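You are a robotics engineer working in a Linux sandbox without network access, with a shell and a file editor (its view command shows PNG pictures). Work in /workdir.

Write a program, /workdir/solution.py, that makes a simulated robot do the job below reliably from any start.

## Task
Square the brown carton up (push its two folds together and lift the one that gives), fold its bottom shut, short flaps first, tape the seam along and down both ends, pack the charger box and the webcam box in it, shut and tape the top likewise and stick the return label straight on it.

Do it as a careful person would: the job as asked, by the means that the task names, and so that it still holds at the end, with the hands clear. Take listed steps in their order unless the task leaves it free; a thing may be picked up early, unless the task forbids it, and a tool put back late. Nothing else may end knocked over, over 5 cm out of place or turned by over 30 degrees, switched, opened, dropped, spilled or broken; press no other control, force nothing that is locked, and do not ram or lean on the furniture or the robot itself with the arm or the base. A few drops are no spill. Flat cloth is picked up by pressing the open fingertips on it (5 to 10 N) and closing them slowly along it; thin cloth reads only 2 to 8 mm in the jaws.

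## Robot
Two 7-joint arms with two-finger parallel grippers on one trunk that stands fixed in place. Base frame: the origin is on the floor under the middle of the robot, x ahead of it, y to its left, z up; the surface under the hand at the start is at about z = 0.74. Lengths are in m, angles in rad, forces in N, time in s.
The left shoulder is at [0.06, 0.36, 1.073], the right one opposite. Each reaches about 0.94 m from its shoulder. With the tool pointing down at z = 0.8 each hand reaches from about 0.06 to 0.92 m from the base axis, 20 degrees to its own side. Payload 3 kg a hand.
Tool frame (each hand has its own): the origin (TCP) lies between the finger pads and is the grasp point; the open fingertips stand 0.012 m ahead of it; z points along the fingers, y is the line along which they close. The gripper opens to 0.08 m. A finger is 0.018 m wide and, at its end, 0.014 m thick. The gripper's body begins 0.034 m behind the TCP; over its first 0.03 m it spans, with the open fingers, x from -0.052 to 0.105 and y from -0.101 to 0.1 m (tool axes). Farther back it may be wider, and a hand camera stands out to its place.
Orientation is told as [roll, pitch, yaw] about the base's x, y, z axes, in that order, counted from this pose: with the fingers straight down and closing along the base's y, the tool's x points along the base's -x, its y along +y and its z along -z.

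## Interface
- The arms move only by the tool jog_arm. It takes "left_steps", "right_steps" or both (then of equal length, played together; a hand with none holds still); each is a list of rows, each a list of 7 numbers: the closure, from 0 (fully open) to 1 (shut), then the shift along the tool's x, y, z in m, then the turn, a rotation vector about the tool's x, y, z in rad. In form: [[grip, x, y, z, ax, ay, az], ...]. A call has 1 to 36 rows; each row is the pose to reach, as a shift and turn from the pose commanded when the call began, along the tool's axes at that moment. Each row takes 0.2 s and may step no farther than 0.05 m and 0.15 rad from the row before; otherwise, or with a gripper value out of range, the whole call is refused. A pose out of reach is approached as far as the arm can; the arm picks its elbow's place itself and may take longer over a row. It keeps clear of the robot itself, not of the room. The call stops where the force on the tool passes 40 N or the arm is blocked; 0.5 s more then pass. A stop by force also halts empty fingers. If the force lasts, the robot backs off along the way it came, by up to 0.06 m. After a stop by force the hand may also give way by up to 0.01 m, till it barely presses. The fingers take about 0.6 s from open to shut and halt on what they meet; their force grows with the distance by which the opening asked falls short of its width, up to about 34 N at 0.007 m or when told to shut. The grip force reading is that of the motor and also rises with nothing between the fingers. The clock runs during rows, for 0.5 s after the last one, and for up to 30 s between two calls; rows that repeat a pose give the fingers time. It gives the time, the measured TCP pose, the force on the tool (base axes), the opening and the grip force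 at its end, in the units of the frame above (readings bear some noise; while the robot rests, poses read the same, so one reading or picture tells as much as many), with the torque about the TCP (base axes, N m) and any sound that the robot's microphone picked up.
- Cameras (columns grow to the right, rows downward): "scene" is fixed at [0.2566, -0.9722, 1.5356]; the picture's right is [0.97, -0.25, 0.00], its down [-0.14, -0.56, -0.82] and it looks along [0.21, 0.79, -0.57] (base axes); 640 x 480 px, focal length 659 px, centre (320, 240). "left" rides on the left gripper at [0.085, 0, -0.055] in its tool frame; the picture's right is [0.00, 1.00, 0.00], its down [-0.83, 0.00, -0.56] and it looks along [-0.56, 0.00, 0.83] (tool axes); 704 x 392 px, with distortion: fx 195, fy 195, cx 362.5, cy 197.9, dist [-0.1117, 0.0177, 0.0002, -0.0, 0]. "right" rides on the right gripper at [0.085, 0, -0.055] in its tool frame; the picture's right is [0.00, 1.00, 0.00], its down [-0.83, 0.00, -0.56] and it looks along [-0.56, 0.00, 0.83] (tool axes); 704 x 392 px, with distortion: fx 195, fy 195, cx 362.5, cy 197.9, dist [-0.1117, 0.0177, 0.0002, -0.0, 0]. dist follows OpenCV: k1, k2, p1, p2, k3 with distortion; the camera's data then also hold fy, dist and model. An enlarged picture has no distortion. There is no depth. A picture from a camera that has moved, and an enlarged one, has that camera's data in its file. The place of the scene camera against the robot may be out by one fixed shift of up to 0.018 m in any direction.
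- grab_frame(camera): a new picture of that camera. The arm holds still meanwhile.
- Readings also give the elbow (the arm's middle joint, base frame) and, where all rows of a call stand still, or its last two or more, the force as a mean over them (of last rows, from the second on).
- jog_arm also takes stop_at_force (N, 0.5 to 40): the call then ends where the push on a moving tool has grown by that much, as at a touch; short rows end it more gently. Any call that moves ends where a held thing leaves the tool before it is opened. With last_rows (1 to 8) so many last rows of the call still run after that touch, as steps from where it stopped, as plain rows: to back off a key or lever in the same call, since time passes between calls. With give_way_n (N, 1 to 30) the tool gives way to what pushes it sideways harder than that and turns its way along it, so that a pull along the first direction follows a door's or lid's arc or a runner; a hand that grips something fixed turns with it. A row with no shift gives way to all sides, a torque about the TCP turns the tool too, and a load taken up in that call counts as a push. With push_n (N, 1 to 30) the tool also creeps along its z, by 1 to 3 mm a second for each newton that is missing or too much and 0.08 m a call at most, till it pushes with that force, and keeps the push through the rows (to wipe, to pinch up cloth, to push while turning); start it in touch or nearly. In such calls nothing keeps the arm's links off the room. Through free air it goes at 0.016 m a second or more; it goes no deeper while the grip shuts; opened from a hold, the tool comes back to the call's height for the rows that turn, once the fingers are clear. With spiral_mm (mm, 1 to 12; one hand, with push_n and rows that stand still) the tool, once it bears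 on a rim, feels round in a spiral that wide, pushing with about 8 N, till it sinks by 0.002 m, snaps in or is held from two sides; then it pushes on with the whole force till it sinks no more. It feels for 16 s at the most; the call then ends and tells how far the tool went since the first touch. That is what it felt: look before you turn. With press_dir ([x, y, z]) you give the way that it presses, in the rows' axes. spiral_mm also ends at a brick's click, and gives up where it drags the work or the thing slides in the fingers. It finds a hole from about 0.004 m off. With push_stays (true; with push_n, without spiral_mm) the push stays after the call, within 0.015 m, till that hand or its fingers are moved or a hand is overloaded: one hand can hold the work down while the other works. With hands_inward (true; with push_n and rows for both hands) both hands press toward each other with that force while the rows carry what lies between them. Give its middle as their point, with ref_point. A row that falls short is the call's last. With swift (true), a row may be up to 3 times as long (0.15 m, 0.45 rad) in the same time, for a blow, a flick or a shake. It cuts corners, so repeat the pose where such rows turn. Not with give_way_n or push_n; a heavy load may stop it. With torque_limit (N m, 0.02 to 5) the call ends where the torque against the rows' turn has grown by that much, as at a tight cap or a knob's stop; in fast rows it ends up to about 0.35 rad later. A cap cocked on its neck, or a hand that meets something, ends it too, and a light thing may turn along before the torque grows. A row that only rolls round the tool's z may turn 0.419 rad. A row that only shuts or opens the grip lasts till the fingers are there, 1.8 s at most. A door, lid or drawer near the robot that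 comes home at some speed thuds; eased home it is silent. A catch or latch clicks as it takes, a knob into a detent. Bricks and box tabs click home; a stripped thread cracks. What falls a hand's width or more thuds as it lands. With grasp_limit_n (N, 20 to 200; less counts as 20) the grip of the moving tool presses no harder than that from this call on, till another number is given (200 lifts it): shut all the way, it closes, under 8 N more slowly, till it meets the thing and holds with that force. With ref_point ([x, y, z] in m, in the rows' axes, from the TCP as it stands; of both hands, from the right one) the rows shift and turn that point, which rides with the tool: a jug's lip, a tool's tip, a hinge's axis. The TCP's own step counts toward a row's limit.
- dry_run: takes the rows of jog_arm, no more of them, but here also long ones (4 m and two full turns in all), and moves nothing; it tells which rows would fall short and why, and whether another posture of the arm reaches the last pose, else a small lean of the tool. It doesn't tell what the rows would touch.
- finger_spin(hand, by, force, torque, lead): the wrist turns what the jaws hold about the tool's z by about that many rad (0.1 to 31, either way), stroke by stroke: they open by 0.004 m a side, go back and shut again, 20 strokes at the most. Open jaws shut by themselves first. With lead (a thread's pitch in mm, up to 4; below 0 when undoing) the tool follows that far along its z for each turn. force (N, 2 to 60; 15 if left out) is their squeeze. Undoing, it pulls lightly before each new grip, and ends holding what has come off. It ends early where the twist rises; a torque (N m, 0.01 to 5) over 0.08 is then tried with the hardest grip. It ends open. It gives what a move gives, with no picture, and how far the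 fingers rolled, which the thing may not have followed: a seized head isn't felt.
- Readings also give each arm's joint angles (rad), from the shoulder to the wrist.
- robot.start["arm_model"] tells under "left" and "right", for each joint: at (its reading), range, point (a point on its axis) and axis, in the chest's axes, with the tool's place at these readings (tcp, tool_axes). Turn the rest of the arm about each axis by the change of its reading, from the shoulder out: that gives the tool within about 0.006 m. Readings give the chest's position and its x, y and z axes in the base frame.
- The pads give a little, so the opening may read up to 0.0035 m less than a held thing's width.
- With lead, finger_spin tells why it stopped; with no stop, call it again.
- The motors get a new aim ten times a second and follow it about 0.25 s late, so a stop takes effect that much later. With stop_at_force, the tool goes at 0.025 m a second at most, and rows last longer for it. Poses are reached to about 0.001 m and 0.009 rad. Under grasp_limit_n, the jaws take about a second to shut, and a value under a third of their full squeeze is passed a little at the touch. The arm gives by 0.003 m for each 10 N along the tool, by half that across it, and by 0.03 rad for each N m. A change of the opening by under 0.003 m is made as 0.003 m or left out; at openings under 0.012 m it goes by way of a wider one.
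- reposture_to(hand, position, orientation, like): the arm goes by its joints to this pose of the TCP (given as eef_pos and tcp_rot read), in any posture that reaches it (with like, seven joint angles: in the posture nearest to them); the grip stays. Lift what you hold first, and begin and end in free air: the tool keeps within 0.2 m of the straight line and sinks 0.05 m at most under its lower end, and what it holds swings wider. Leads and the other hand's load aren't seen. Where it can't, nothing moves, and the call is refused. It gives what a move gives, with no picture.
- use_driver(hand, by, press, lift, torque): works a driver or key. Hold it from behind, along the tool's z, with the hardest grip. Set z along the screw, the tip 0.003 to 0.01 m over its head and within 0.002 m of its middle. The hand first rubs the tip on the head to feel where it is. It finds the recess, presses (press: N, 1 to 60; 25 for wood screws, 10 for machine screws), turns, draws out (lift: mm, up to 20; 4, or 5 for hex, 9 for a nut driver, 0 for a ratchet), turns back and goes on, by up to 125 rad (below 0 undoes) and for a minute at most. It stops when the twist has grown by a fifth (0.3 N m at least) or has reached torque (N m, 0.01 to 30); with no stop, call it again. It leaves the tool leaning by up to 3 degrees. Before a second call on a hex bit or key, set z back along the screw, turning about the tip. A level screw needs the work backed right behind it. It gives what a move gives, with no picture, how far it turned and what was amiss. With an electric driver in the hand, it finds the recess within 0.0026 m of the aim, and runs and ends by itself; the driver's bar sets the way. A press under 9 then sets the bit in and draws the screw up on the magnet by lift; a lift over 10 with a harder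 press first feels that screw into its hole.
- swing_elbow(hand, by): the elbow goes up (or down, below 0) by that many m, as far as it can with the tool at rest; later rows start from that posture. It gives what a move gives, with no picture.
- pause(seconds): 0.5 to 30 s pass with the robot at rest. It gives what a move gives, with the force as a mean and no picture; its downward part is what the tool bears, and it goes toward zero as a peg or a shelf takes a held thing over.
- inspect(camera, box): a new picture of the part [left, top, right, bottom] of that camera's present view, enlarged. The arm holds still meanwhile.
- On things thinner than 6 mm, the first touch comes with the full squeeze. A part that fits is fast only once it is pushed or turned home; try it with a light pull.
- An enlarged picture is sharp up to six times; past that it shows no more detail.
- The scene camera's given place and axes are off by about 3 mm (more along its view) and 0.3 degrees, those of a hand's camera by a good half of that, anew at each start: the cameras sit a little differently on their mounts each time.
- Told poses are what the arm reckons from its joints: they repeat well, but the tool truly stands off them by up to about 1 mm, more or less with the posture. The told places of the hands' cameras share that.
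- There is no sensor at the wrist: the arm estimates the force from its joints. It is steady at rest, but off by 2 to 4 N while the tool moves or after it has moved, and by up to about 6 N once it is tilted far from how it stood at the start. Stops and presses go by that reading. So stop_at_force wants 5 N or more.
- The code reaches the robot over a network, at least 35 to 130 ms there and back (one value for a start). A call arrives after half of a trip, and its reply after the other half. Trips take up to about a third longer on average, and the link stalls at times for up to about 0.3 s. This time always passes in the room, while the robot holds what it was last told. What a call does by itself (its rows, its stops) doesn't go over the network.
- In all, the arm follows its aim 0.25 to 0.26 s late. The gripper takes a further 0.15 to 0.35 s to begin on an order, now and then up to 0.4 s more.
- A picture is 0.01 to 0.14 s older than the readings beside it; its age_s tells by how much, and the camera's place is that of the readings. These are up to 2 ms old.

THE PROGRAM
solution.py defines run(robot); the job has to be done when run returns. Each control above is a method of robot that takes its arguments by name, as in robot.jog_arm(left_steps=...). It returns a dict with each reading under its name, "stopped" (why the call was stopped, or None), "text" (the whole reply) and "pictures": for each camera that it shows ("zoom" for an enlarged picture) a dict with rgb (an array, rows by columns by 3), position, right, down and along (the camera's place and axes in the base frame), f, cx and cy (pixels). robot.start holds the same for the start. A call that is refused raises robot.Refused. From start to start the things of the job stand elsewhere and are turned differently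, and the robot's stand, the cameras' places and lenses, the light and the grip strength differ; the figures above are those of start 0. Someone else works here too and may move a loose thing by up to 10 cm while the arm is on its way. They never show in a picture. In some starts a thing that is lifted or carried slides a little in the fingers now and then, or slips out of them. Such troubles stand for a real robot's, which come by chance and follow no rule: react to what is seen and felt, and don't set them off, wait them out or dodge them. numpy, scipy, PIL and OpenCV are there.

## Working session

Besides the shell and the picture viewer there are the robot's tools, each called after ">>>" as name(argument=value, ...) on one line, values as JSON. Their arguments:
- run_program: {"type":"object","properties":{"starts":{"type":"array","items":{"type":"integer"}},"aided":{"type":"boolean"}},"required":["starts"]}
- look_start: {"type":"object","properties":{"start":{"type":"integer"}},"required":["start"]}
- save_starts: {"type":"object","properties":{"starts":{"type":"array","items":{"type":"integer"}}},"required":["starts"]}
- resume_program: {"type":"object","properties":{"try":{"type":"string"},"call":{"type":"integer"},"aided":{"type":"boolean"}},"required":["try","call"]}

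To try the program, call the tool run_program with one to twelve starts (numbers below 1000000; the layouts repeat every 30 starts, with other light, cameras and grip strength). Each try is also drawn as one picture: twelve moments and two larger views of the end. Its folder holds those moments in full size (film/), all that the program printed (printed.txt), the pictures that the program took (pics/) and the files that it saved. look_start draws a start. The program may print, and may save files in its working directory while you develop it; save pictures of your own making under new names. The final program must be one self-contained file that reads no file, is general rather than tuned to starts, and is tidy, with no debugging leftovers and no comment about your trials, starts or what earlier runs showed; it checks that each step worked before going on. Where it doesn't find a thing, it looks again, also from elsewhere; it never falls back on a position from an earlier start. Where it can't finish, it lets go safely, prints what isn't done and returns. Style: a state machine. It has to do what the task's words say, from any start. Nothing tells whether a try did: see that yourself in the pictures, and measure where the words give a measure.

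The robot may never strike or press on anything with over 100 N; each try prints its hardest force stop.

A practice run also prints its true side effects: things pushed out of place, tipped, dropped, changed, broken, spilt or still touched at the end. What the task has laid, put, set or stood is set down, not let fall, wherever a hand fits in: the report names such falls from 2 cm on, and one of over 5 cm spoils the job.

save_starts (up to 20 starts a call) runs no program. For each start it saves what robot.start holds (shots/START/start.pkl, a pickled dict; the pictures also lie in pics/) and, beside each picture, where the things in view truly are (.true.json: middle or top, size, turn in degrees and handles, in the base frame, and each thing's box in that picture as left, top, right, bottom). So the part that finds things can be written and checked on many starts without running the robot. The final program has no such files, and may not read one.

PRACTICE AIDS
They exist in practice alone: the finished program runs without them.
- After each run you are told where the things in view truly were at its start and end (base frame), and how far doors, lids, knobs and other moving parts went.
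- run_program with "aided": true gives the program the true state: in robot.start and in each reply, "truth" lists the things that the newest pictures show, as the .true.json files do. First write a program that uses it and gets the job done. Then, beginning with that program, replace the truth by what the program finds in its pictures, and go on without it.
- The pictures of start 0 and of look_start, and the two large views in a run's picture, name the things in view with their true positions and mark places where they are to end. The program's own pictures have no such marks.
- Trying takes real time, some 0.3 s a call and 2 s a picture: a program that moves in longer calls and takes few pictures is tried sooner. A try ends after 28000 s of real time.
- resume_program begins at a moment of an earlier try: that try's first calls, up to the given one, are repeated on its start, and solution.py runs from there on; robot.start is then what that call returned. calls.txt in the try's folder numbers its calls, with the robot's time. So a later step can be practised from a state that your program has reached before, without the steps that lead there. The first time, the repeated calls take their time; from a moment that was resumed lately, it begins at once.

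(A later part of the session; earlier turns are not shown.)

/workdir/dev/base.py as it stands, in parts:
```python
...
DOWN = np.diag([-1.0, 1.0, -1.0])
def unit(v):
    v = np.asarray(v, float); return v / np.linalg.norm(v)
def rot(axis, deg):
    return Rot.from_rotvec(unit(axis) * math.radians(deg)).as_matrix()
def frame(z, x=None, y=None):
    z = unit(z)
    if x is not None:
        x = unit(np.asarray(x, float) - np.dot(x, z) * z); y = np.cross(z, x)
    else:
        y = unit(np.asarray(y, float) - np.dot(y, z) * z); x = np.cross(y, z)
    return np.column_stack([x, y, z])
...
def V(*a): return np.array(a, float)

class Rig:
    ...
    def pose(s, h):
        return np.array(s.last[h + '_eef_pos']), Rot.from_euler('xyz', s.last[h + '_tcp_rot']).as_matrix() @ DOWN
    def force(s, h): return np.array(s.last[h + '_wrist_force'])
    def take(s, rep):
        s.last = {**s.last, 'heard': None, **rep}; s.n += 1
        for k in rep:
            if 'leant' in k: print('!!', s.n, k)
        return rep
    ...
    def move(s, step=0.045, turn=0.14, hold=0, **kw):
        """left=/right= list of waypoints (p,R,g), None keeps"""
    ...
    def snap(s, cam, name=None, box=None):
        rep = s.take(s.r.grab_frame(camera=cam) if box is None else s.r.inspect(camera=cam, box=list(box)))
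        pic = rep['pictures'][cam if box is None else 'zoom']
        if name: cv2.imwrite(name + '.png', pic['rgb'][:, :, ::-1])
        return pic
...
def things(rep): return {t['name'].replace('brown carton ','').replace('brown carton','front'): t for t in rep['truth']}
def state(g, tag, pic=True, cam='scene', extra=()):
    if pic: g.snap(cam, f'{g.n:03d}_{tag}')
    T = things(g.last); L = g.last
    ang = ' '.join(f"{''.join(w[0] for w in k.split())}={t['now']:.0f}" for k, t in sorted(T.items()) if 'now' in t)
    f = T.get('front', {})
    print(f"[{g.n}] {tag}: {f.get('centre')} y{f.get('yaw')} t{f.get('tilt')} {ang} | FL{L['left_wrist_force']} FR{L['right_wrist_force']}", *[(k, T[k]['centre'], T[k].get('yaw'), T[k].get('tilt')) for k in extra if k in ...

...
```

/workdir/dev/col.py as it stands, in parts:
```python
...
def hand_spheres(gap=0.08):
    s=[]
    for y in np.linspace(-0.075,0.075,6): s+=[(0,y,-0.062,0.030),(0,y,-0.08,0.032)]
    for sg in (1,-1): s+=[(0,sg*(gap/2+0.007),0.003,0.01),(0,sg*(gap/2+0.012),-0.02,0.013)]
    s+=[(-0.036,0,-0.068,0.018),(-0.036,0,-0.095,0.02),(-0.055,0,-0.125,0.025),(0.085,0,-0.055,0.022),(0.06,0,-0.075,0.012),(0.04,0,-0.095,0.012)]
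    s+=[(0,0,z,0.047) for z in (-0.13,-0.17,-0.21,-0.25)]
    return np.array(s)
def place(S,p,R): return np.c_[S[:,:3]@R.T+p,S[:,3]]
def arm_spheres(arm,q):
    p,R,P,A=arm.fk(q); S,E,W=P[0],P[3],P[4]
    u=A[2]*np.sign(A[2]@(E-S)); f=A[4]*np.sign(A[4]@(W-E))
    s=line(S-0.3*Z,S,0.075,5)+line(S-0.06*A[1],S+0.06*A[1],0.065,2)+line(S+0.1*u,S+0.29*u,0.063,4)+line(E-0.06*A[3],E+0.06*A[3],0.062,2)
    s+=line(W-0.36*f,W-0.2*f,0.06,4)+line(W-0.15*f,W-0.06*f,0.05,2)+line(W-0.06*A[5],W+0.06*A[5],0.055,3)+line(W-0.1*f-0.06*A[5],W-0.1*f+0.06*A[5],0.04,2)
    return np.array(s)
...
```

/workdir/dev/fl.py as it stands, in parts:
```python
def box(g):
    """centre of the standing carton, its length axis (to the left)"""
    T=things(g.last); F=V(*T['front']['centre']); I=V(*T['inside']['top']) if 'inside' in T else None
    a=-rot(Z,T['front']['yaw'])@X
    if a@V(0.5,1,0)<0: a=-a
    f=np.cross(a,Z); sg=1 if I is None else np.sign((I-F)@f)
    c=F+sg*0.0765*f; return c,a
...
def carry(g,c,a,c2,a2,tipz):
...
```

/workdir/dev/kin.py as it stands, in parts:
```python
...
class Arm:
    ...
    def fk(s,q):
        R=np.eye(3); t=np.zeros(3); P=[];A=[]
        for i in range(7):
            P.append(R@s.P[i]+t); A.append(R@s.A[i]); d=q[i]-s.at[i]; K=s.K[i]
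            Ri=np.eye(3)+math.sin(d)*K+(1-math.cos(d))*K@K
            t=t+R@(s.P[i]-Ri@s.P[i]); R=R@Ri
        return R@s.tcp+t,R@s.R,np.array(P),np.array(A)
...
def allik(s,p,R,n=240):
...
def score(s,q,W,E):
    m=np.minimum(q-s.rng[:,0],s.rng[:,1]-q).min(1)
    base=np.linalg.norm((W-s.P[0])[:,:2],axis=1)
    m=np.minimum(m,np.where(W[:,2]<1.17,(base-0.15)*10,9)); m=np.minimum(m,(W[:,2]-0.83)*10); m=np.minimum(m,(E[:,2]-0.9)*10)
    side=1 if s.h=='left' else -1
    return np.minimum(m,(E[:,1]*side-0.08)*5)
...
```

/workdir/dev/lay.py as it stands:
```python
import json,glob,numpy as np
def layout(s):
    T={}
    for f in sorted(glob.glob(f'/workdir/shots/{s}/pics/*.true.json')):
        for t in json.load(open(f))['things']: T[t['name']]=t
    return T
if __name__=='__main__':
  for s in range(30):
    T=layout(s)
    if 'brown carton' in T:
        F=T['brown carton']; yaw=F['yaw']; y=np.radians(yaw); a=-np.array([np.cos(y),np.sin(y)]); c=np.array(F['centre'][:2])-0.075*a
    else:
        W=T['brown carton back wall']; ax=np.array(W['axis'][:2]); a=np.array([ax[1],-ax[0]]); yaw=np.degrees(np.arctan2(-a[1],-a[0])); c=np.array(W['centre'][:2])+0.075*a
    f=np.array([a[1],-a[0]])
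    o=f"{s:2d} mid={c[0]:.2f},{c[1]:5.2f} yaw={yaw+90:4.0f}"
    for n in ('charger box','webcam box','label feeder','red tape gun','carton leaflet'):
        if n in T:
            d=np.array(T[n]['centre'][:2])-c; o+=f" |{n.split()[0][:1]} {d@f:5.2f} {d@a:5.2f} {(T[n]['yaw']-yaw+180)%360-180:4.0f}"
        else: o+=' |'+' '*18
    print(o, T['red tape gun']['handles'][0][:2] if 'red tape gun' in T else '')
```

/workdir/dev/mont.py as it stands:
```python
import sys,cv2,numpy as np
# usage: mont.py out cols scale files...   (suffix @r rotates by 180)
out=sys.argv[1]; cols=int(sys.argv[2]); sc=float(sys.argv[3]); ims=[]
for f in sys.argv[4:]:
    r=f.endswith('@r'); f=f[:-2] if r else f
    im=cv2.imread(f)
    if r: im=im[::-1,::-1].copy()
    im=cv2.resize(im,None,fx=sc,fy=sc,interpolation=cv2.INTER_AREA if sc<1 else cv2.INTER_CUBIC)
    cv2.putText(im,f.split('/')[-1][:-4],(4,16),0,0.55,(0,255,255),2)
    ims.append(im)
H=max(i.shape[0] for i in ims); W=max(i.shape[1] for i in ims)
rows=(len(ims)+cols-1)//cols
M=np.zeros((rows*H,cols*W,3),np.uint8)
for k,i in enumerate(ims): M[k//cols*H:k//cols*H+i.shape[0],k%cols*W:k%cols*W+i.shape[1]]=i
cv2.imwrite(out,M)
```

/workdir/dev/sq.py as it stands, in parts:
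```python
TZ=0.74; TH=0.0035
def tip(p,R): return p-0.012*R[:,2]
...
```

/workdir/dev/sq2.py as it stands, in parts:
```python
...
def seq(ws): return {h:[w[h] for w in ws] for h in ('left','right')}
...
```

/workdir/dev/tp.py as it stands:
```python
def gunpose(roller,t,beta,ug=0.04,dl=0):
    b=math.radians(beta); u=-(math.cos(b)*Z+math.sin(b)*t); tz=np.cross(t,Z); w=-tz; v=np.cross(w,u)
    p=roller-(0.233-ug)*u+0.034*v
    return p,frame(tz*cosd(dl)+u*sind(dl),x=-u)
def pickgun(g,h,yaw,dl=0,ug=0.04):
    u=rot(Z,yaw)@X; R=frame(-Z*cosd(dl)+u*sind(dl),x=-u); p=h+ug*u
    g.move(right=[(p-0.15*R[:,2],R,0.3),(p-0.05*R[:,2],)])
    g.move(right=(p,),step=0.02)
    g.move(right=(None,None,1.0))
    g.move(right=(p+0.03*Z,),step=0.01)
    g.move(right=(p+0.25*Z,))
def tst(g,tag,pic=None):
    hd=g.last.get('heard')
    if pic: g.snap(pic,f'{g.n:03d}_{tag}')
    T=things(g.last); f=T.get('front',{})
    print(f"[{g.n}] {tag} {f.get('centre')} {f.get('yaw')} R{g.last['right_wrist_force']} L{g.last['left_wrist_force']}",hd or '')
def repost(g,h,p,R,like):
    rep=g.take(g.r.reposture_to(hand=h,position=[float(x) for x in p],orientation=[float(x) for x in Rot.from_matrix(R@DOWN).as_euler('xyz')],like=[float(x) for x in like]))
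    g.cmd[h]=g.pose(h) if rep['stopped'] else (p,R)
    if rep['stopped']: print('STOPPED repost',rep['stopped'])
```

View /workdir/tmp/a.png

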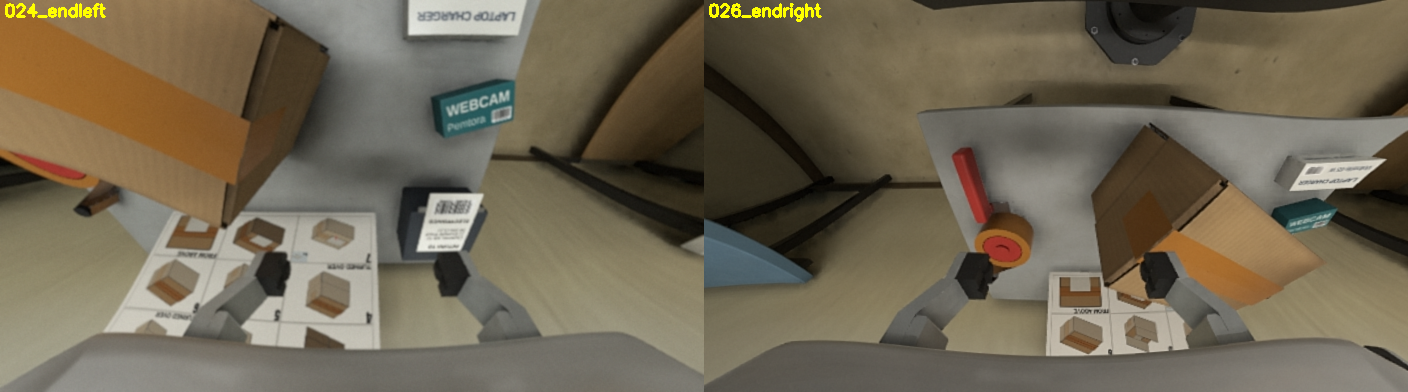

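```bash
cd /workdir
cd dev; cat > k7.py <<'E'
from col import *
from lay import layout
Ra=Arm('right')
q=[2.639,-0.934,-2.239,0.944,0.435,2.391,1.281]; p,R,_,_=Ra.fk(q); S=np.vstack([arm_spheres(Ra,q),place(hand_spheres(),p,R)]); print('max x',(S[:,0]+S[:,3]).max())
for s in range(30):
    T=layout(s); L=T['carton leaflet']; y=np.radians(L['yaw']); a=-np.array([np.cos(y),np.sin(y)]); f=np.array([a[1],-a[0]]); c=np.array(L['centre'][:2])
    if 'brown carton' in T:
        F=T['brown carton']; yy=np.radians(F['yaw']); aa=-np.array([np.cos(yy),np.sin(yy)]); m=np.array(F['centre'][:2])-0.075*aa
    else:
        W=T['brown carton back wall']; ax=np.array(W['axis'][:2]); aa=np.array([ax[1],-ax[0]]); m=np.array(W['centre'][:2])+0.075*aa
    o=f"{s:2d} L={c[0]:.2f},{c[1]:5.2f} {L['yaw']+90:4.0f} flat {(m-c)@f:5.2f} {(m-c)@a:5.2f} {np.degrees(np.arctan2(-aa@f,aa@a)):4.0f}"
    for n in ('charger box','webcam box','label feeder','red tape gun'):
        if n in T:
            d=np.array(T[n]['centre'][:2])-c; o+=f" |{n[:1]} {d@f:5.2f} {d@a:5.2f} {(T[n]['yaw']-L['yaw']+180)%360-180:4.0f}"
        else: o+=' |'+' '*18
    print(o)
E
python k7.py
```

```text
max x 0.8603021068196974
 0 L=0.81,-0.13    0 flat -0.29  0.02   21 |c -0.36  0.30 -174 |w -0.21  0.28  140 |l -0.07  0.30   -4 |                  
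 1 L=0.75,-0.24    0 flat -0.24  0.02   -2 |c -0.36  0.30  -14 |w -0.17  0.31  100 |                   |                  
 2 L=0.71,-0.23    0 flat -0.29  0.00    0 |c -0.39  0.30  106 |w -0.23  0.28 -134 |l -0.08  0.32    0 |r -0.25 -0.30   92
 3 L=0.76,-0.08    0 flat -0.26 -0.01  -11 |c -0.39  0.31 -124 |w -0.22  0.35   57 |l -0.08  0.32    0 |r -0.26 -0.30   92
 4 L=0.71,-0.18   -1 flat -0.25 -0.00   -4 |c -0.36  0.28 -170 |w -0.21  0.30  -32 |l -0.06  0.31    5 |r -0.25 -0.26   98
 5 L=0.70,-0.30    2 flat -0.31  0.09   13 |c -0.35  0.37  167 |w -0.22  0.38  -85 |l -0.05  0.38  -20 |r -0.26 -0.17   88
 6 L=0.76,-0.23    1 flat -0.22  0.04   -4 |c -0.39  0.29  160 |w -0.27  0.31  110 |l -0.10  0.30    4 |                  
 7 L=0.81,-0.08   -1 flat -0.31 -0.03    6 |c -0.37  0.25  -70 |w -0.19  0.29   42 |l -0.03  0.31    8 |r -0.26 -0.28   83
 8 L=0.76,-0.18    0 flat -0.22 -0.01   -1 |c -0.39  0.28 -171 |w -0.19  0.30  -10 |l -0.03  0.29   -1 |r -0.24 -0.30   94
 9 L=0.71,-0.13    0 flat -0.27 -0.01   -6 |c -0.35  0.29  -11 |w -0.23  0.32  150 |l -0.08  0.32    0 |r -0.25 -0.30   92
10 L=0.79,-0.18    0 flat -0.31 -0.03   18 |c -0.35  0.32  171 |w -0.20  0.29  -80 |l -0.04  0.31    3 |r -0.20 -0.30   94
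11 L=0.70,-0.19    1 flat -0.24 -0.00   -6 |c -0.35  0.28  131 |w -0.19  0.28   -5 |l -0.06  0.29    0 |r -0.27 -0.28   92
12 L=0.76,-0.28    0 flat -0.26  0.05   -7 |c -0.37  0.41  -82 |w -0.32  0.30 -125 |l -0.17  0.37   12 |                  
13 L=0.76,-0.23    0 flat -0.29  0.00    0 |c -0.36  0.26 -101 |w -0.20  0.25    0 |l -0.08  0.32    0 |r -0.26 -0.30   92
14 L=0.76,-0.17    1 flat -0.28  0.04   16 |c -0.38  0.29  -82 |w -0.19  0.33 -175 |l -0.04  0.34    5 |r -0.27 -0.25   87
15 L=0.70,-0.15   -2 flat -0.26 -0.06    3 |c -0.35  0.28  141 |w -0.22  0.22 -177 |l -0.13  0.29    2 |                  
16 L=0.76,-0.13    0 flat -0.29  0.00    0 |c -0.37  0.30    4 |w -0.27  0.33 -162 |l -0.08  0.32    0 |                  
17 L=0.71,-0.13   -1 flat -0.32 -0.01    2 |c -0.32  0.29   12 |w -0.23  0.27  170 |l -0.07  0.30   13 |r -0.28 -0.28   95
18 L=0.71,-0.13    0 flat -0.29  0.00    0 |c -0.38  0.33   -6 |w -0.27  0.37  -82 |l -0.08  0.32    0 |                  
19 L=0.70,-0.08    1 flat -0.28  0.02  -11 |c -0.38  0.30    6 |w -0.25  0.29 -142 |l -0.07  0.30    6 |                  
20 L=0.71,-0.18    0 flat -0.31  0.02   11 |c -0.34  0.31  100 |w -0.18  0.33  -16 |l -0.02  0.30   10 |r -0.26 -0.28   81
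21 L=0.81,-0.19   -1 flat -0.31 -0.01  -17 |c -0.34  0.31  155 |w -0.21  0.28  -97 |                   |r -0.27 -0.28   89
22 L=0.76,-0.18    0 flat -0.29 -0.02    6 |c -0.36  0.29 -179 |w -0.23  0.32 -114 |l -0.09  0.29   -4 |                  
23 L=0.80,-0.35  -45 flat -0.32  0.01   -0 |c -0.41  0.31   -5 |w -0.31  0.32  -94 |                   |r -0.26 -0.29   96
24 L=0.71,-0.12   -1 flat -0.30 -0.01  -10 |c -0.39  0.28    5 |w -0.17  0.26   52 |l -0.04  0.31    5 |r -0.25 -0.29   82
25 L=0.68,-0.23   -5 flat -0.29 -0.06   13 |c -0.39  0.26 -145 |w -0.21  0.26  -98 |                   |r -0.18 -0.33   95
26 L=0.76,-0.23    0 flat -0.29  0.00    0 |c -0.27  0.25  -67 |w -0.25  0.34   90 |l -0.08  0.32    0 |r -0.26 -0.30   92
27 L=0.76,-0.14    0 flat -0.28  0.02   23 |c -0.42  0.33  176 |w -0.33  0.29   10 |l -0.07  0.32   14 |r -0.27 -0.24  103
28 L=0.71,-0.18    0 flat -0.28 -0.01    1 |c -0.39  0.27  -82 |w -0.26  0.31 -166 |l -0.10  0.30   -9 |r -0.27 -0.30   88
29 L=0.71,-0.18    0 flat -0.29  0.00    0 |c -0.37  0.29    4 |w -0.24  0.31   33 |l -0.08  0.32    0 |                  
```

```bash
cd /workdir; python dev/mont.py tmp/a.png 6 0.4 $(for s in $(seq 0 29); do echo shots/$s/pics/000_scene.png; done)
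```

```text
(no output)
```

View /workdir/tmp/a.png

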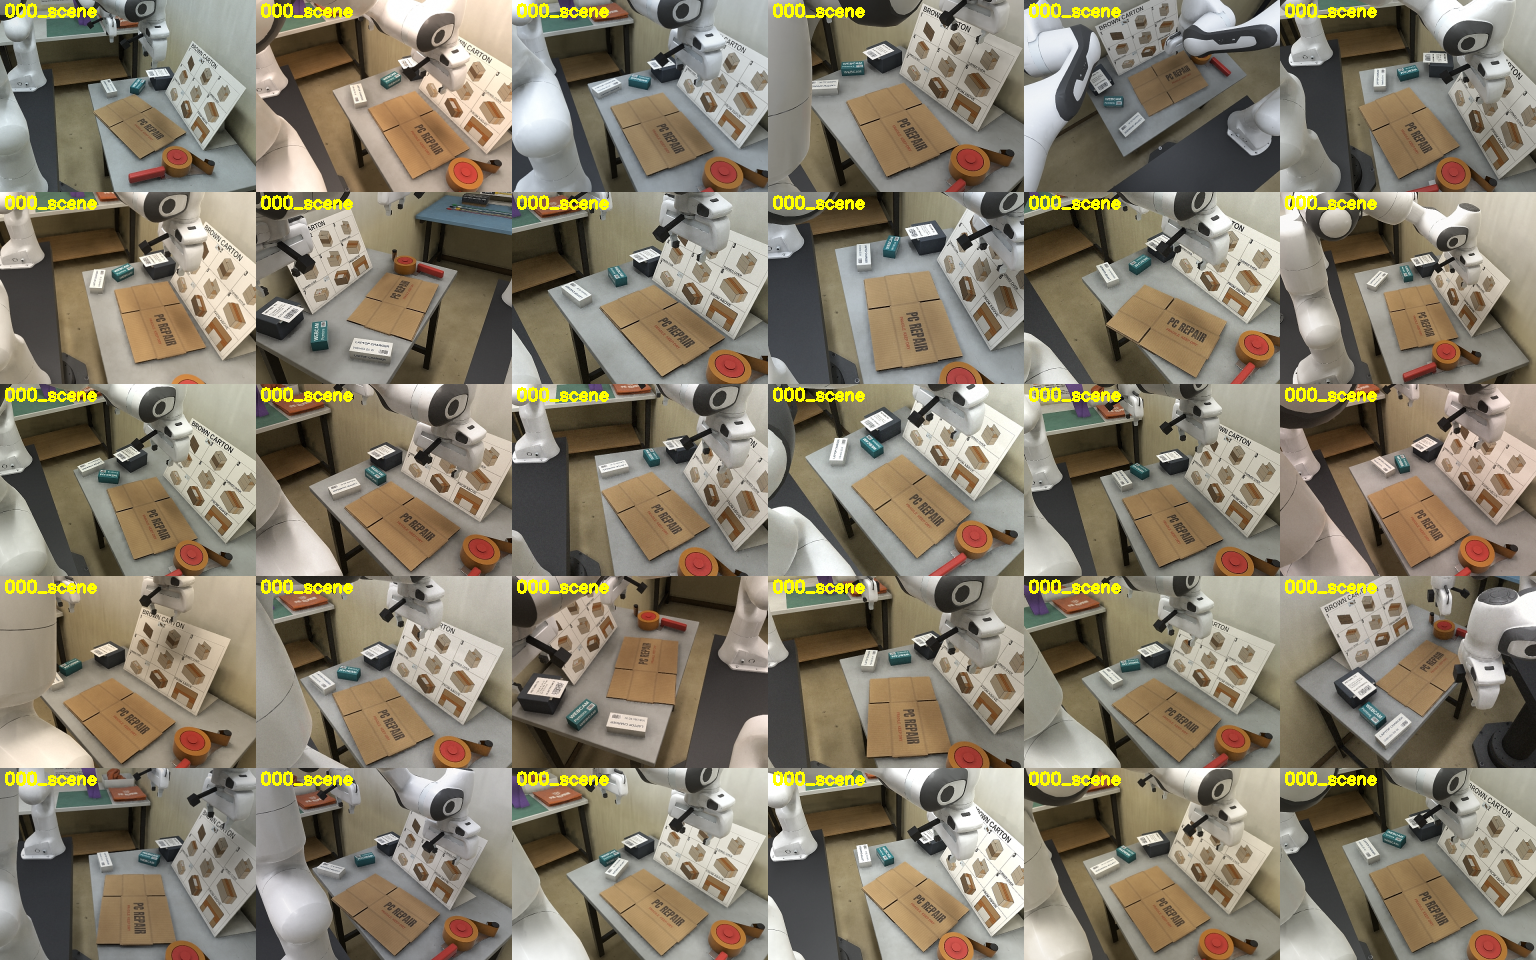

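```bash
cd /workdir/dev; cat > k8.py <<'E'
from col import *
def sind(d): return math.sin(math.radians(d))
def cosd(d): return math.cos(math.radians(d))
A={'left':Arm('left'),'right':Arm('right')}
def cone(c,a,s,lam,rho,out=True):
    o=s*a; z=-(sind(lam)*o+cosd(lam)*Z); R=rot(a,rho)@frame(z,x=o*cosd(lam)-Z*sind(lam) if out else Z*sind(lam)-o*cosd(lam))
    return c+0.12*o-0.012*R[:,2],R
def st(h,p,R):
    q,W,E=allik(A[h],p,R,90)
    return score(A[h],q,W,E).max() if len(q) else -1
if __name__=='__main__':
 for out in (True,False):
  print('camera outward' if out else 'camera inward')
  for c in (V(0.38,-0.2,0.85),V(0.40,-0.08,0.85),V(0.45,-0.2,0.85),V(0.45,-0.1,0.85),V(0.5,-0.2,0.85),V(0.52,-0.08,0.85)):
   for yaw in (20,0,-15,-30):
    a=rot(Z,yaw)@Y
    print(c[:2],f'{yaw:3d}',' | '.join(' '.join(f'{st(h,*cone(c,a,s,45,r,out)):5.2f}' for r in (-60,-45,-30,0,30,45,60)) for h,s in (('left',1),('right',-1))))
E
python k8.py
```

```text
camera outward
[ 0.38 -0.2 ]  20  0.45  0.39  0.32  0.46  0.70  0.64  0.66 |  0.22  0.25  0.32  0.53  0.76  0.89  1.03
[ 0.38 -0.2 ]   0 -1.00 -1.00  0.25  0.72  0.75  0.84  0.93 |  0.30  0.34  0.24  0.28  0.52  0.65  0.78
[ 0.38 -0.2 ] -15  0.08  0.26  0.45  0.77  0.94  1.02  0.96 |  0.17  0.16  0.21  0.14  0.31  0.45  0.58
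[ 0.38 -0.2 ] -30  0.50  0.42  0.55  0.93  0.98  0.89  0.76 | -0.26 -1.00 -1.00  0.21  0.09  0.23  0.37
[ 0.4  -0.08]  20  0.22  0.10  0.10  0.41  0.41  0.44  0.50 |  0.31  0.32  0.35  0.55  0.80  0.93  1.08
[ 0.4  -0.08]   0 -1.00  0.07  0.37  0.48  0.60  0.71  0.82 |  0.26  0.28  0.36  0.28  0.51  0.64  0.76
[ 0.4  -0.08] -15  0.39  0.32  0.55  0.61  0.83  0.96  1.06 |  0.09  0.06  0.15  0.39  0.29  0.41  0.53
[ 0.4  -0.08] -30  0.49  0.39  0.59  0.80  1.07  1.04  0.90 |  0.12 -1.00 -1.00  0.19  0.27  0.19  0.28
[ 0.45 -0.2 ]  20  0.35  0.27  0.27  0.55  0.77  0.76  0.82 |  0.36  0.40  0.49  0.73  1.00  1.13  1.00
[ 0.45 -0.2 ]   0 -1.00  0.05  0.37  0.83  0.92  1.03  0.99 |  0.33  0.34  0.28  0.46  0.73  0.87  1.00
[ 0.45 -0.2 ] -15  0.22  0.26  0.57  0.93  1.01  0.95  0.83 |  0.27  0.29  0.37  0.27  0.52  0.65  0.77
[ 0.45 -0.2 ] -30  0.48  0.42  0.77  1.03  0.86  0.75  0.57 |  0.09  0.07  0.14  0.36  0.29  0.41  0.53
[ 0.45 -0.1 ]  20  0.17  0.05  0.14  0.55  0.55  0.60  0.66 |  0.32  0.39  0.47  0.70  0.96  1.12  1.01
[ 0.45 -0.1 ]   0 -1.00  0.15  0.47  0.61  0.78  0.89  0.99 |  0.39  0.42  0.50  0.42  0.67  0.80  0.93
[ 0.45 -0.1 ] -15  0.41  0.35  0.56  0.77  1.01  1.07  0.97 |  0.17  0.18  0.28  0.29  0.45  0.56  0.69
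[ 0.45 -0.1 ] -30  0.33  0.49  0.74  0.97  1.02  0.90  0.75 |  0.10 -1.00  0.05  0.32  0.24  0.32  0.44
[ 0.5 -0.2]  20  0.26  0.20  0.27  0.66  0.85  0.89  0.96 |  0.46  0.54  0.63  0.90  1.15  1.02  0.87
[ 0.5 -0.2]   0 -1.00  0.14  0.45  0.92  1.06  1.02  0.90 |  0.35  0.38  0.40  0.61  0.89  1.03  1.07
[ 0.5 -0.2] -15  0.32  0.31  0.58  1.06  0.95  0.84  0.72 |  0.37  0.40  0.49  0.41  0.65  0.79  0.93
[ 0.5 -0.2] -30  0.29  0.54  0.87  0.98  0.75  0.55 -1.00 |  0.15  0.16  0.26  0.32  0.43  0.55  0.68
[ 0.52 -0.08]  20 -1.00 -1.00  0.20  0.72  0.68  0.77  0.85 |  0.37  0.57  0.67  0.93  1.10  0.97  0.81
[ 0.52 -0.08]   0  0.13  0.26  0.51  0.77  0.97  1.09  1.01 |  0.53  0.45  0.56  0.64  0.90  1.04  1.06
[ 0.52 -0.08] -15  0.53  0.45  0.58  0.95  1.07  0.95  0.81 |  0.14  0.21  0.37  0.46  0.65  0.77  0.90
[ 0.52 -0.08] -30  0.32  0.63  0.90  1.10  0.89  0.71  0.44 | -1.00 -1.00  0.16  0.52  0.44  0.54  0.64
camera inward
[ 0.38 -0.2 ]  20  0.52  0.40  0.32  0.46  0.70  0.65  0.51 |  0.29  0.30  0.36  0.52  0.76  0.90  0.95
[ 0.38 -0.2 ]   0 -1.00 -1.00  0.24  0.72  0.71  0.52  0.39 |  0.30  0.34  0.24  0.27  0.52  0.65  0.78
[ 0.38 -0.2 ] -15  0.08  0.28  0.61  0.78  0.71  0.51  0.39 |  0.17  0.15  0.21  0.14  0.31  0.45  0.58
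[ 0.38 -0.2 ] -30  0.58  0.79  0.81  0.93  0.64  0.51  0.32 | -0.27 -1.00 -1.00  0.21  0.09  0.23  0.37
[ 0.4  -0.08]  20  0.29  0.10  0.10  0.42  0.40  0.44  0.50 |  0.34  0.33  0.36  0.55  0.79  0.90  0.77
[ 0.4  -0.08]   0 -1.00  0.07  0.38  0.47  0.62  0.70  0.51 |  0.26  0.28  0.37  0.27  0.51  0.64  0.76
[ 0.4  -0.08] -15  0.39  0.50  0.64  0.61  0.83  0.67  0.51 |  0.09  0.05  0.14  0.39  0.29  0.41  0.53
[ 0.4  -0.08] -30  0.66  0.66  0.63  0.81  0.84  0.65  0.51 |  0.11 -1.00 -1.00  0.19  0.27  0.19  0.28
[ 0.45 -0.2 ]  20  0.38  0.27  0.27  0.55  0.76  0.58  0.39 |  0.47  0.50  0.55  0.75  1.00  1.03  0.86
[ 0.45 -0.2 ]   0 -1.00  0.05  0.37  0.81  0.64  0.51  0.32 |  0.33  0.34  0.29  0.46  0.72  0.87  0.90
[ 0.45 -0.2 ] -15  0.23  0.45  0.83  0.93  0.64  0.45  0.32 |  0.27  0.29  0.36  0.26  0.52  0.65  0.78
[ 0.45 -0.2 ] -30  0.81  0.98  0.91  0.99  0.64  0.45  0.26 |  0.09  0.07  0.15  0.36  0.28  0.41  0.53
[ 0.45 -0.1 ]  20  0.19  0.05  0.14  0.56  0.54  0.60  0.45 |  0.45  0.47  0.51  0.70  0.97  0.90  0.77
[ 0.45 -0.1 ]   0 -1.00  0.15  0.47  0.61  0.77  0.64  0.45 |  0.38  0.42  0.50  0.42  0.67  0.81  0.72
[ 0.45 -0.1 ] -15  0.44  0.61  0.74  0.78  0.77  0.63  0.45 |  0.16  0.18  0.28  0.29  0.44  0.57  0.68
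[ 0.45 -0.1 ] -30  0.78  0.78  0.80  0.97  0.77  0.61  0.45 |  0.10 -1.00  0.05  0.32  0.24  0.34  0.44
[ 0.5 -0.2]  20  0.27  0.20  0.27  0.65  0.71  0.45  0.32 |  0.61  0.65  0.70  0.90  1.09  0.94  0.77
[ 0.5 -0.2]   0 -1.00  0.14  0.47  0.92  0.61  0.45  0.26 |  0.43  0.40  0.43  0.61  0.89  0.96  0.81
[ 0.5 -0.2] -15  0.34  0.58  0.89  0.98  0.58  0.45  0.19 |  0.37  0.40  0.49  0.40  0.65  0.80  0.78
[ 0.5 -0.2] -30  0.94  0.80  0.99  0.96  0.58  0.39 -1.00 |  0.15  0.16  0.26  0.32  0.42  0.55  0.68
[ 0.52 -0.08]  20 -1.00 -1.00  0.20  0.72  0.70  0.58  0.39 |  0.65  0.67  0.72  0.93  0.96  0.84  0.64
[ 0.52 -0.08]   0  0.13  0.33  0.65  0.77  0.77  0.58  0.43 |  0.53  0.59  0.58  0.65  0.90  0.77  0.64
[ 0.52 -0.08] -15  0.64  0.85  0.82  0.95  0.77  0.58  0.45 |  0.14  0.27  0.45  0.46  0.65  0.77  0.60
[ 0.52 -0.08] -30  0.91  0.93  0.99  1.09  0.77  0.58  0.26 | -1.00 -1.00  0.16  0.52  0.45  0.53  0.58
```

```bash
cd /workdir; tail -1 runs/029_start16/calls.txt; cat > dev/fp.py <<'E'
def clamp2(c,a,side,r,d,gap):
    f=np.cross(a,Z); R=frame(-side*a,x=cosd(r)*Z+sind(r)*f)@rot(Y,-d)
    return c+side*(0.1135+gap+0.008*abs(sind(d)))*a-0.012*R[:,2],R
def both2(c,a,r,d,gap,grip=0.55): return {h:(*clamp2(c,a,s,r,d,gap),grip) for h,s in (('left',1),('right',-1))}
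def qs(g): return f"L{np.round(g.last['left_joint angles'],2)} R{np.round(g.last['right_joint angles'],2)}"
def flip(g,c,a,c2,a2,r0=15,d0=40,d1=-46):
    c=V(c[0],c[1],TZ+0.105); c2=V(c2[0],c2[1],TZ+0.0755)
    g.move(**seq([both2(c+0.13*Z,a,r0,d0,0.03)])); print(qs(g))
    g.move(**seq([both2(c,a,r0,d0,0.02)])); print(qs(g)); state(g,'pre')
    gap=0.003
    while gap>-0.012:
        gap-=0.0015; g.move(**both2(c,a,r0,d0,gap),step=0.004)
        fl,fr=g.force('left')@a,-g.force('right')@a; print(f'gap {gap:.4f} {fl:.0f} {fr:.0f}',end='; ')
        if (fl+fr)/2>11: break
    top=V(c2[0],c2[1],TZ+0.16)
    g.move(**seq([both2(c+0.02*Z,a,r0,d0,gap),both2((c+top)/2,unit(a+a2),r0,d0,gap),both2(top,a2,r0,d0,gap)]),step=0.015,turn=0.08); state(g,'up',False); print(qs(g))
    for us in ((1,2,3,4),(5,6,7,8),(9,10,11,12)):
        g.move(**seq([both2(top,a2,r0-15*k,(d0 if k<6 else -d1)*cosd(15*k),gap) for k in us]),step=0.015,turn=0.1); state(g,f'r{us[-1]}',us[-1]!=4); print(qs(g))
    g.move(**both2(c2+0.01*Z,a2,r0-180,d1,gap),step=0.01); g.move(**both2(c2,a2,r0-180,d1,gap),step=0.003); state(g,'down')
    g.move(**both2(c2,a2,r0-180,d1,0.015),step=0.005)
    g.move(**both2(c2+0.2*Z,a2,r0-180,d1,0.04)); state(g,'free'); print(qs(g))
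E
cat > dev/e8.py <<'E'
def run(robot):
    g=Rig(robot)
    c,a=box(g); print(c,a)
    flip(g,c,a,V(0.48,-0.11,0),Y)
    print([t for t in g.last['truth'] if 'goal' in str(t)])
E
cat dev/base.py dev/sq.py dev/sq2.py dev/fl.py dev/tp.py dev/fp.py dev/e8.py > solution.py
```

```text
145 267.6 s grab_frame
```

>>> resume_program(try="runs/029_start16", call=145, aided=true)

```text
start 16: the program ran to its end; ended at 300 s after 20 calls; force stops 0; side effects: none; picture: runs/030_start16/film.png
truly, at the start (base frame, m): brown carton middle [0.47, -0.055, 0.742], turned -90.0 degrees; charger box middle [0.385, 0.165, 0.758], turned -86.0 degrees; brown carton inside top [0.425, -0.055, 0.818], turned -90.0 degrees; webcam box middle [0.491, 0.202, 0.76], turned 108.0 degrees; return label middle [0.65, 0.185, 0.815], turned -90.0 degrees; carton leaflet middle [0.759, -0.13, 0.882], turned -90.0 degrees; brown carton back top flap middle [0.559, -0.205, 0.751], turned to 0.0 degrees (shut 90.0, open 0.0); brown carton front top flap middle [0.559, -0.055, 0.742], turned to 0.0 degrees (shut 90.0, open 0.0); brown carton back wall middle [0.47, -0.205, 0.751], turned to 178.0 degrees (shut 90.0, open 0.0); brown carton left top flap middle [0.555, -0.02, 0.748], turned to 0.0 degrees (shut 90.0, open 0.0); label feeder middle [0.676, 0.185, 0.777], turned -90.0 degrees; brown carton right top flap middle [0.555, -0.24, 0.744], turned to -0.0 degrees (shut 90.0, open 0.0); brown carton left wall middle [0.47, -0.02, 0.748], turned to 2.0 degrees (shut 90.0, open 0.0); brown carton right wall middle [0.47, -0.24, 0.744], turned to 2.0 degrees (shut 90.0, open 0.0); brown carton back bottom flap middle [0.381, -0.205, 0.751], turned to 0.0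 degrees (shut 90.0, open 0.0); brown carton front bottom flap middle [0.381, -0.055, 0.742], turned to 0.0 degrees (shut 90.0, open 0.0)
truly, at the end (base frame, m): brown carton middle [0.559, -0.109, 0.792], turned -90.0 degrees; charger box middle [0.385, 0.165, 0.758], turned -86.0 degrees; webcam box middle [0.491, 0.202, 0.76], turned 108.0 degrees; return label middle [0.65, 0.185, 0.815], turned -90.0 degrees; brown carton left top flap middle [0.485, 0.003, 0.88], turned to 0.0 degrees (shut 90.0, open 0.0); brown carton right top flap middle [0.484, -0.221, 0.88], turned to -0.0 degrees (shut 90.0, open 0.0); brown carton back top flap middle [0.409, -0.109, 0.886], turned to 1.4 degrees (shut 90.0, open 0.0); brown carton front top flap middle [0.562, -0.109, 0.881], turned to -0.4 degrees (shut 90.0, open 0.0); brown carton left wall middle [0.482, 0.003, 0.795], turned to 89.6 degrees (shut 90.0, open 0.0); brown carton right wall middle [0.481, -0.221, 0.795], turned to 89.6 degrees (shut 90.0, open 0.0); brown carton left bottom flap middle [0.481, -0.035, 0.748], turned to 89.6 degrees (shut 90.0, open 0.0); brown carton back wall middle [0.405, -0.109, 0.797], turned to 90.4 degrees (shut 90.0, open 0.0); red tape gun middle [0.505, -0.429, 0.769], turned 2.0 degrees; brown carton back bottom flap middle [0.442, -0.109, 0.744], turned to 88.2 degrees (shut 90.0, open 0.0); brown carton front bottom flap middle [0.519, -0.109, 0.742], turned to 88.3 degrees (shut 90.0, open 0.0); label feeder middle [0.676, 0.185, 0.777], turned -90.0 degrees
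truly, parts that move: brown carton back top flap turns from 90 (shut) to 0 (open) degrees: 0 at the start, 0 to 3 on the way, 1.4 at the end; brown carton front top flap turns from 90 (shut) to 0 (open) degrees: 0 at the start, -1 to 0 on the way, -0.4 at the end; brown carton back wall turns from 90 (shut) to 0 (open) degrees: 178 at the start, 90.3 to 178 on the way, 90.4 at the end; brown carton left top flap turns from 90 (shut) to 0 (open) degrees: 0 at the start, 0 to 0 on the way, 0 at the end; brown carton right top flap turns from 90 (shut) to 0 (open) degrees: -0 at the start, -0 to -0 on the way, -0 at the end; brown carton left wall turns from 90 (shut) to 0 (open) degrees: 2 at the start, 2 to 89.7 on the way, 89.6 at the end; brown carton right wall turns from 90 (shut) to 0 (open) degrees: 2 at the start, 2 to 89.7 on the way, 89.6 at the end; brown carton back bottom flap turns from 90 (shut) to 0 (open) degrees: 0 at the start, 0 to 88.3 on the way, 88.2 at the end
[ 0.44125094 -0.11825     0.866     ] [0.5       0.8660254 0.       ]
L[-1.88 -0.64  2.09  1.85  1.24  1.74  1.  ] R[-0.41 -0.71  0.4   3.03  1.39  1.15  1.25]
L[-1.97 -0.86  2.24  1.85  1.38  1.65  0.85] R[-0.44 -0.07  0.51  2.93  1.73  0.86  0.69]
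[3] pre: [0.375, -0.08, 0.866] y-120.0 t90 bbf=88 bw=90 fbf=88 ftf=-0 rbf=90 rtf=-0 rw=90 | FL[-0.3, -0.6, 0.1] FR[0.9, 2.0, -2.7]
gap 0.0015 -1 -0; gap 0.0000 2 1; gap -0.0015 5 4; gap -0.0030 8 7; gap -0.0045 12 10; [9] up: [0.404, -0.11, 0.922] y-89.0 t90 bbf=88 bw=90 fbf=88 ftf=-0 rbf=90 rtf=-0 rw=90 | FL[1.1, 11.7, -1.9] FR[-0.2, -9.8, -3.5]
L[-1.63 -0.5   2.05  2.29  1.6   1.24  1.08] R[-0.45  0.15  0.44  2.45  0.96  1.08  0.98]
[10] r4: [0.423, -0.109, 0.846] y-90.0 t30 bbf=88 bw=90 fbf=88 ftf=-0 rbf=90 rtf=-0 rw=90 | FL[0.4, 13.8, 0.8] FR[-0.1, -7.7, -7.6]
L[-1.58 -0.52  2.08  2.53  2.35  1.4  -0.25] R[-0.6   0.21  0.47  2.61  1.56  1.22 -0.46]
[12] r8: [0.499, -0.11, 0.822] y-90.0 t30 bbf=88 bw=90 fbf=88 ftf=-0 rbf=90 rtf=-0 rw=90 | FL[-0.6, 12.0, 1.0] FR[1.4, -8.3, -7.4]
L[-1.83 -1.04  2.02  2.14  2.04  2.24 -1.23] R[-0.58  0.56  0.44  2.18  0.9   1.56 -1.31]
[14] r12: [0.557, -0.11, 0.873] y-90.0 t90 bbf=88 btf=1 bw=90 fbf=88 ftf=-0 lbf=90 ltf=0 lw=90 rbf=90 rtf=-0 rw=90 | FL[-2.2, 10.1, -1.4] FR[1.5, -7.9, -3.5]
L[-1.34 -1.26  1.61  2.29  1.96  1.87 -1.9 ] R[-0.52  0.13  0.55  2.45  0.88  1.01 -2.07]
[17] down: [0.557, -0.109, 0.795] y-90.0 t90 bbf=88 btf=1 bw=90 fbf=88 ftf=-0 lbf=90 ltf=0 lw=90 rbf=90 rtf=-0 rw=90 | FL[0.2, 10.0, 5.3] FR[0.3, -9.7, 1.7]
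[20] free: [0.559, -0.109, 0.792] y-90.0 t88 bbf=88 btf=1 bw=90 fbf=88 ftf=-0 lbf=90 ltf=0 lw=90 rbf=90 rtf=-0 rw=90 | FL[-1.4, 0.1, 0.0] FR[0.4, 2.6, -4.2]
L[-1.33 -1.21  1.34  2.29  1.76  2.03 -1.85] R[-0.58 -0.13  0.47  2.39  0.82  1.35 -1.98]
[]
```

```bash
cd /workdir; python dev/mont.py tmp/a.png 3 0.8 runs/030_start16/0*.png
```

```text
(no output)
```

View /workdir/tmp/a.png

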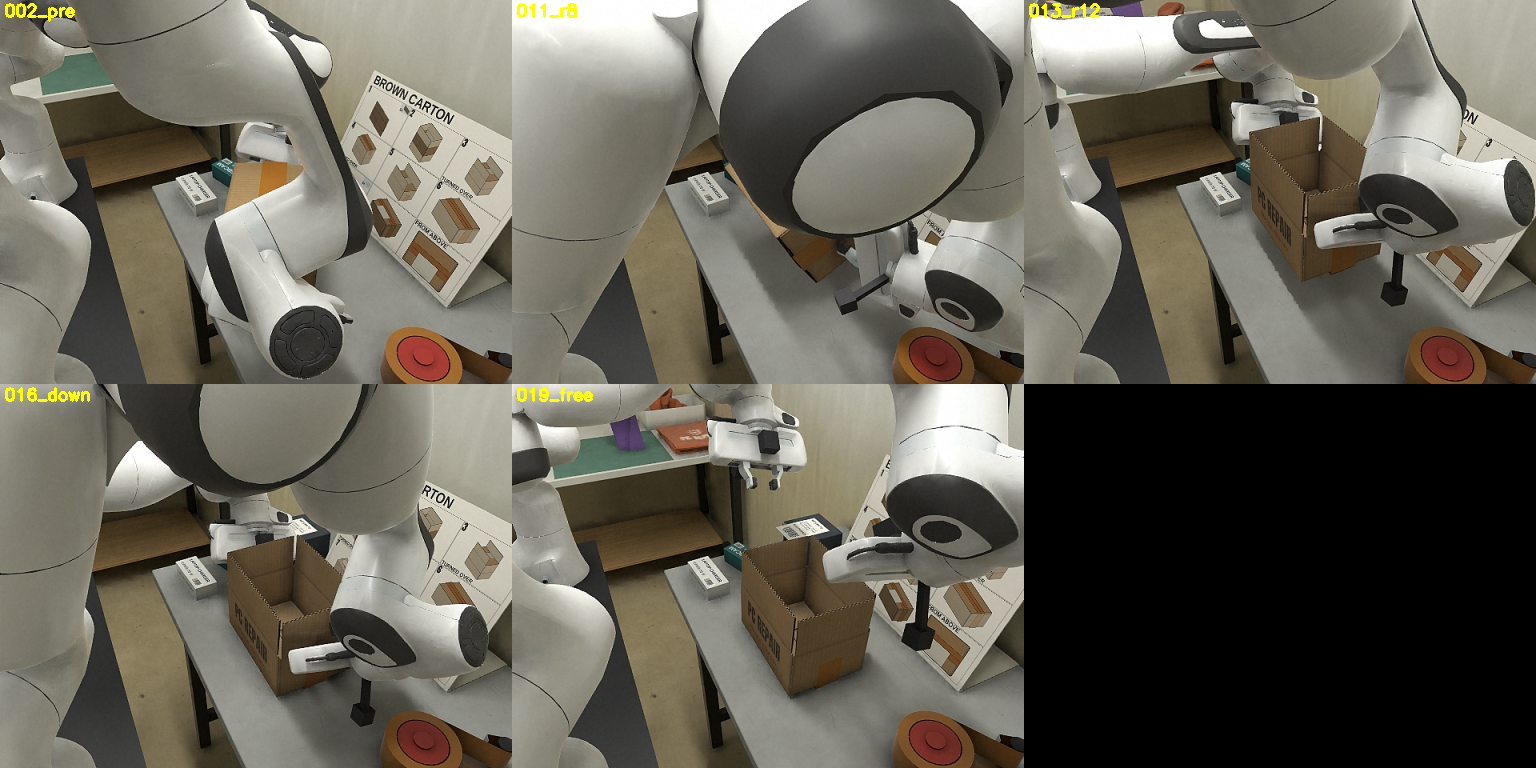

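```bash
cd /workdir; tail -1 runs/030_start16/calls.txt
cat > dev/pk.py <<'E'
def box2(g):
    T=things(g.last); a=-rot(Z,T['front']['yaw'])@X
    if a@V(0.5,1,0)<0: a=-a
    F=V(*T['front']['centre']); B=V(*T['back wall']['centre']); return (F+B)/2,a
def spread(g,c,a,H,top=90,wait=6,lean=22):
    f=np.cross(a,Z)
    def w(lat,z):
        o={}
        for h,s in (('left',-1),('right',1)):
            R=frame(-s*f*sind(lean)-Z*cosd(lean),x=s*f); t=c+s*lat*f; t[2]=H+z
            o[h]=(tip(t-0.008*R[:,0],R),R,1.0)
        return o
    up=w(0.062,0.11); hi=(H+0.16-c[2])*Z
    g.move(left=(c-0.1*f+0.17*a+hi,*up['left'][1:]),right=[(c+0.05*f-0.2*a+hi,rot(Z,60)@DOWN),(c+0.1*f-0.14*a+hi,*up['right'][1:])])
    g.move(**seq([up,w(0.062,0.062)])); print(qs(g)); state(g,'p0')
    arc=lambda p:w(0.072+0.06*sind(p),0.062*cosd(p))
    for ps in ((0,10,20,30),(45,60),(75,top)):
        g.move(**seq([arc(p) for p in ps]),step=0.008); state(g,f'p{ps[-1]}',ps[-1]==top)
    g.take(g.r.pause(seconds=wait))
    g.move(**seq([arc(60),arc(30),w(0.1,0.11)]),step=0.015); state(g,'p_free')
    g.move(left=(g.cmd['left'][0]+0.17*a+0.03*Z,),right=[(c+0.1*f-0.14*a+hi,),(c-0.25*a+hi,rot(Z,60)@DOWN)])
def pack(g,c,a,name,size,floor,pitch0,pitch1,off):
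    f=np.cross(a,Z); T=things(g.last)[name]; b=V(*T['centre']); u=rot(Z,T['yaw'])@X
    if u@V(-1,0.3,0)<0: u=-u
    Rp=lambda u,p: frame(-Z*cosd(p)+u*sind(p),x=u)
    R=Rp(u,pitch0); p=b-off*u; p[2]=TZ+size[2]-0.002
    g.move(left=[(p+0.25*Z,R,0.0),(p+0.04*Z,)]); g.move(left=(p,),step=0.01); g.move(left=(None,None,1.0)); g.move(left=(p+0.25*Z,)); print('w',g.last['left_width'],g.force('left'))
    R=Rp(-f,pitch1); q=c+0.011*f; q[2]=TZ+0.24
    g.move(left=(q,R)); f0=g.force('left')
    for z in floor:
        q=q.copy(); q[2]=TZ+z; g.move(left=(q,),step=0.01); state(g,f'z{z}',z==floor[-1],extra=[name])
        if (g.force('left')-f0)[2]>6: break
    g.snap('left',f'{g.n:03d}_in')
    g.move(left=(None,None,0.1)); state(g,'rel',False,extra=[name]); print(g.last.get('heard'))
    q=q.copy(); q[2]=TZ+0.22; g.move(left=(q,),step=0.02); state(g,'out',cam='left',extra=[name])
E
cat > dev/e8.py <<'E'
def run(robot):
    g=Rig(robot)
    g.move(left=(V(0.45,0.1,1.05),DOWN,0.0),right=[(V(0.47,-0.33,1.05),rot(Z,-40)@DOWN,0.0),(V(0.45,-0.33,1.05),DOWN,0.0)]); state(g,'go',False)
    c,a=box2(g); c2=V(0.44,-0.12,c[2]); a2=rot(Z,-30)@Y
    carry(g,c,a,c2,a2,0.918); c,a=box2(g); print(c,a)
    spread(g,c,a,0.8455)
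    c,a=box2(g); print(c,a)
    g.snap('left')
    pack(g,c,a,'charger box',(0.125,0.054,0.036),(0.14,0.11,0.095,0.085,0.08,0.075,0.07,0.065),27,10,0.018)
E
cat dev/base.py dev/sq.py dev/sq2.py dev/fl.py dev/tp.py dev/fp.py dev/pk.py dev/e8.py > solution.py
```

```text
165 299.7 s grab_frame
```

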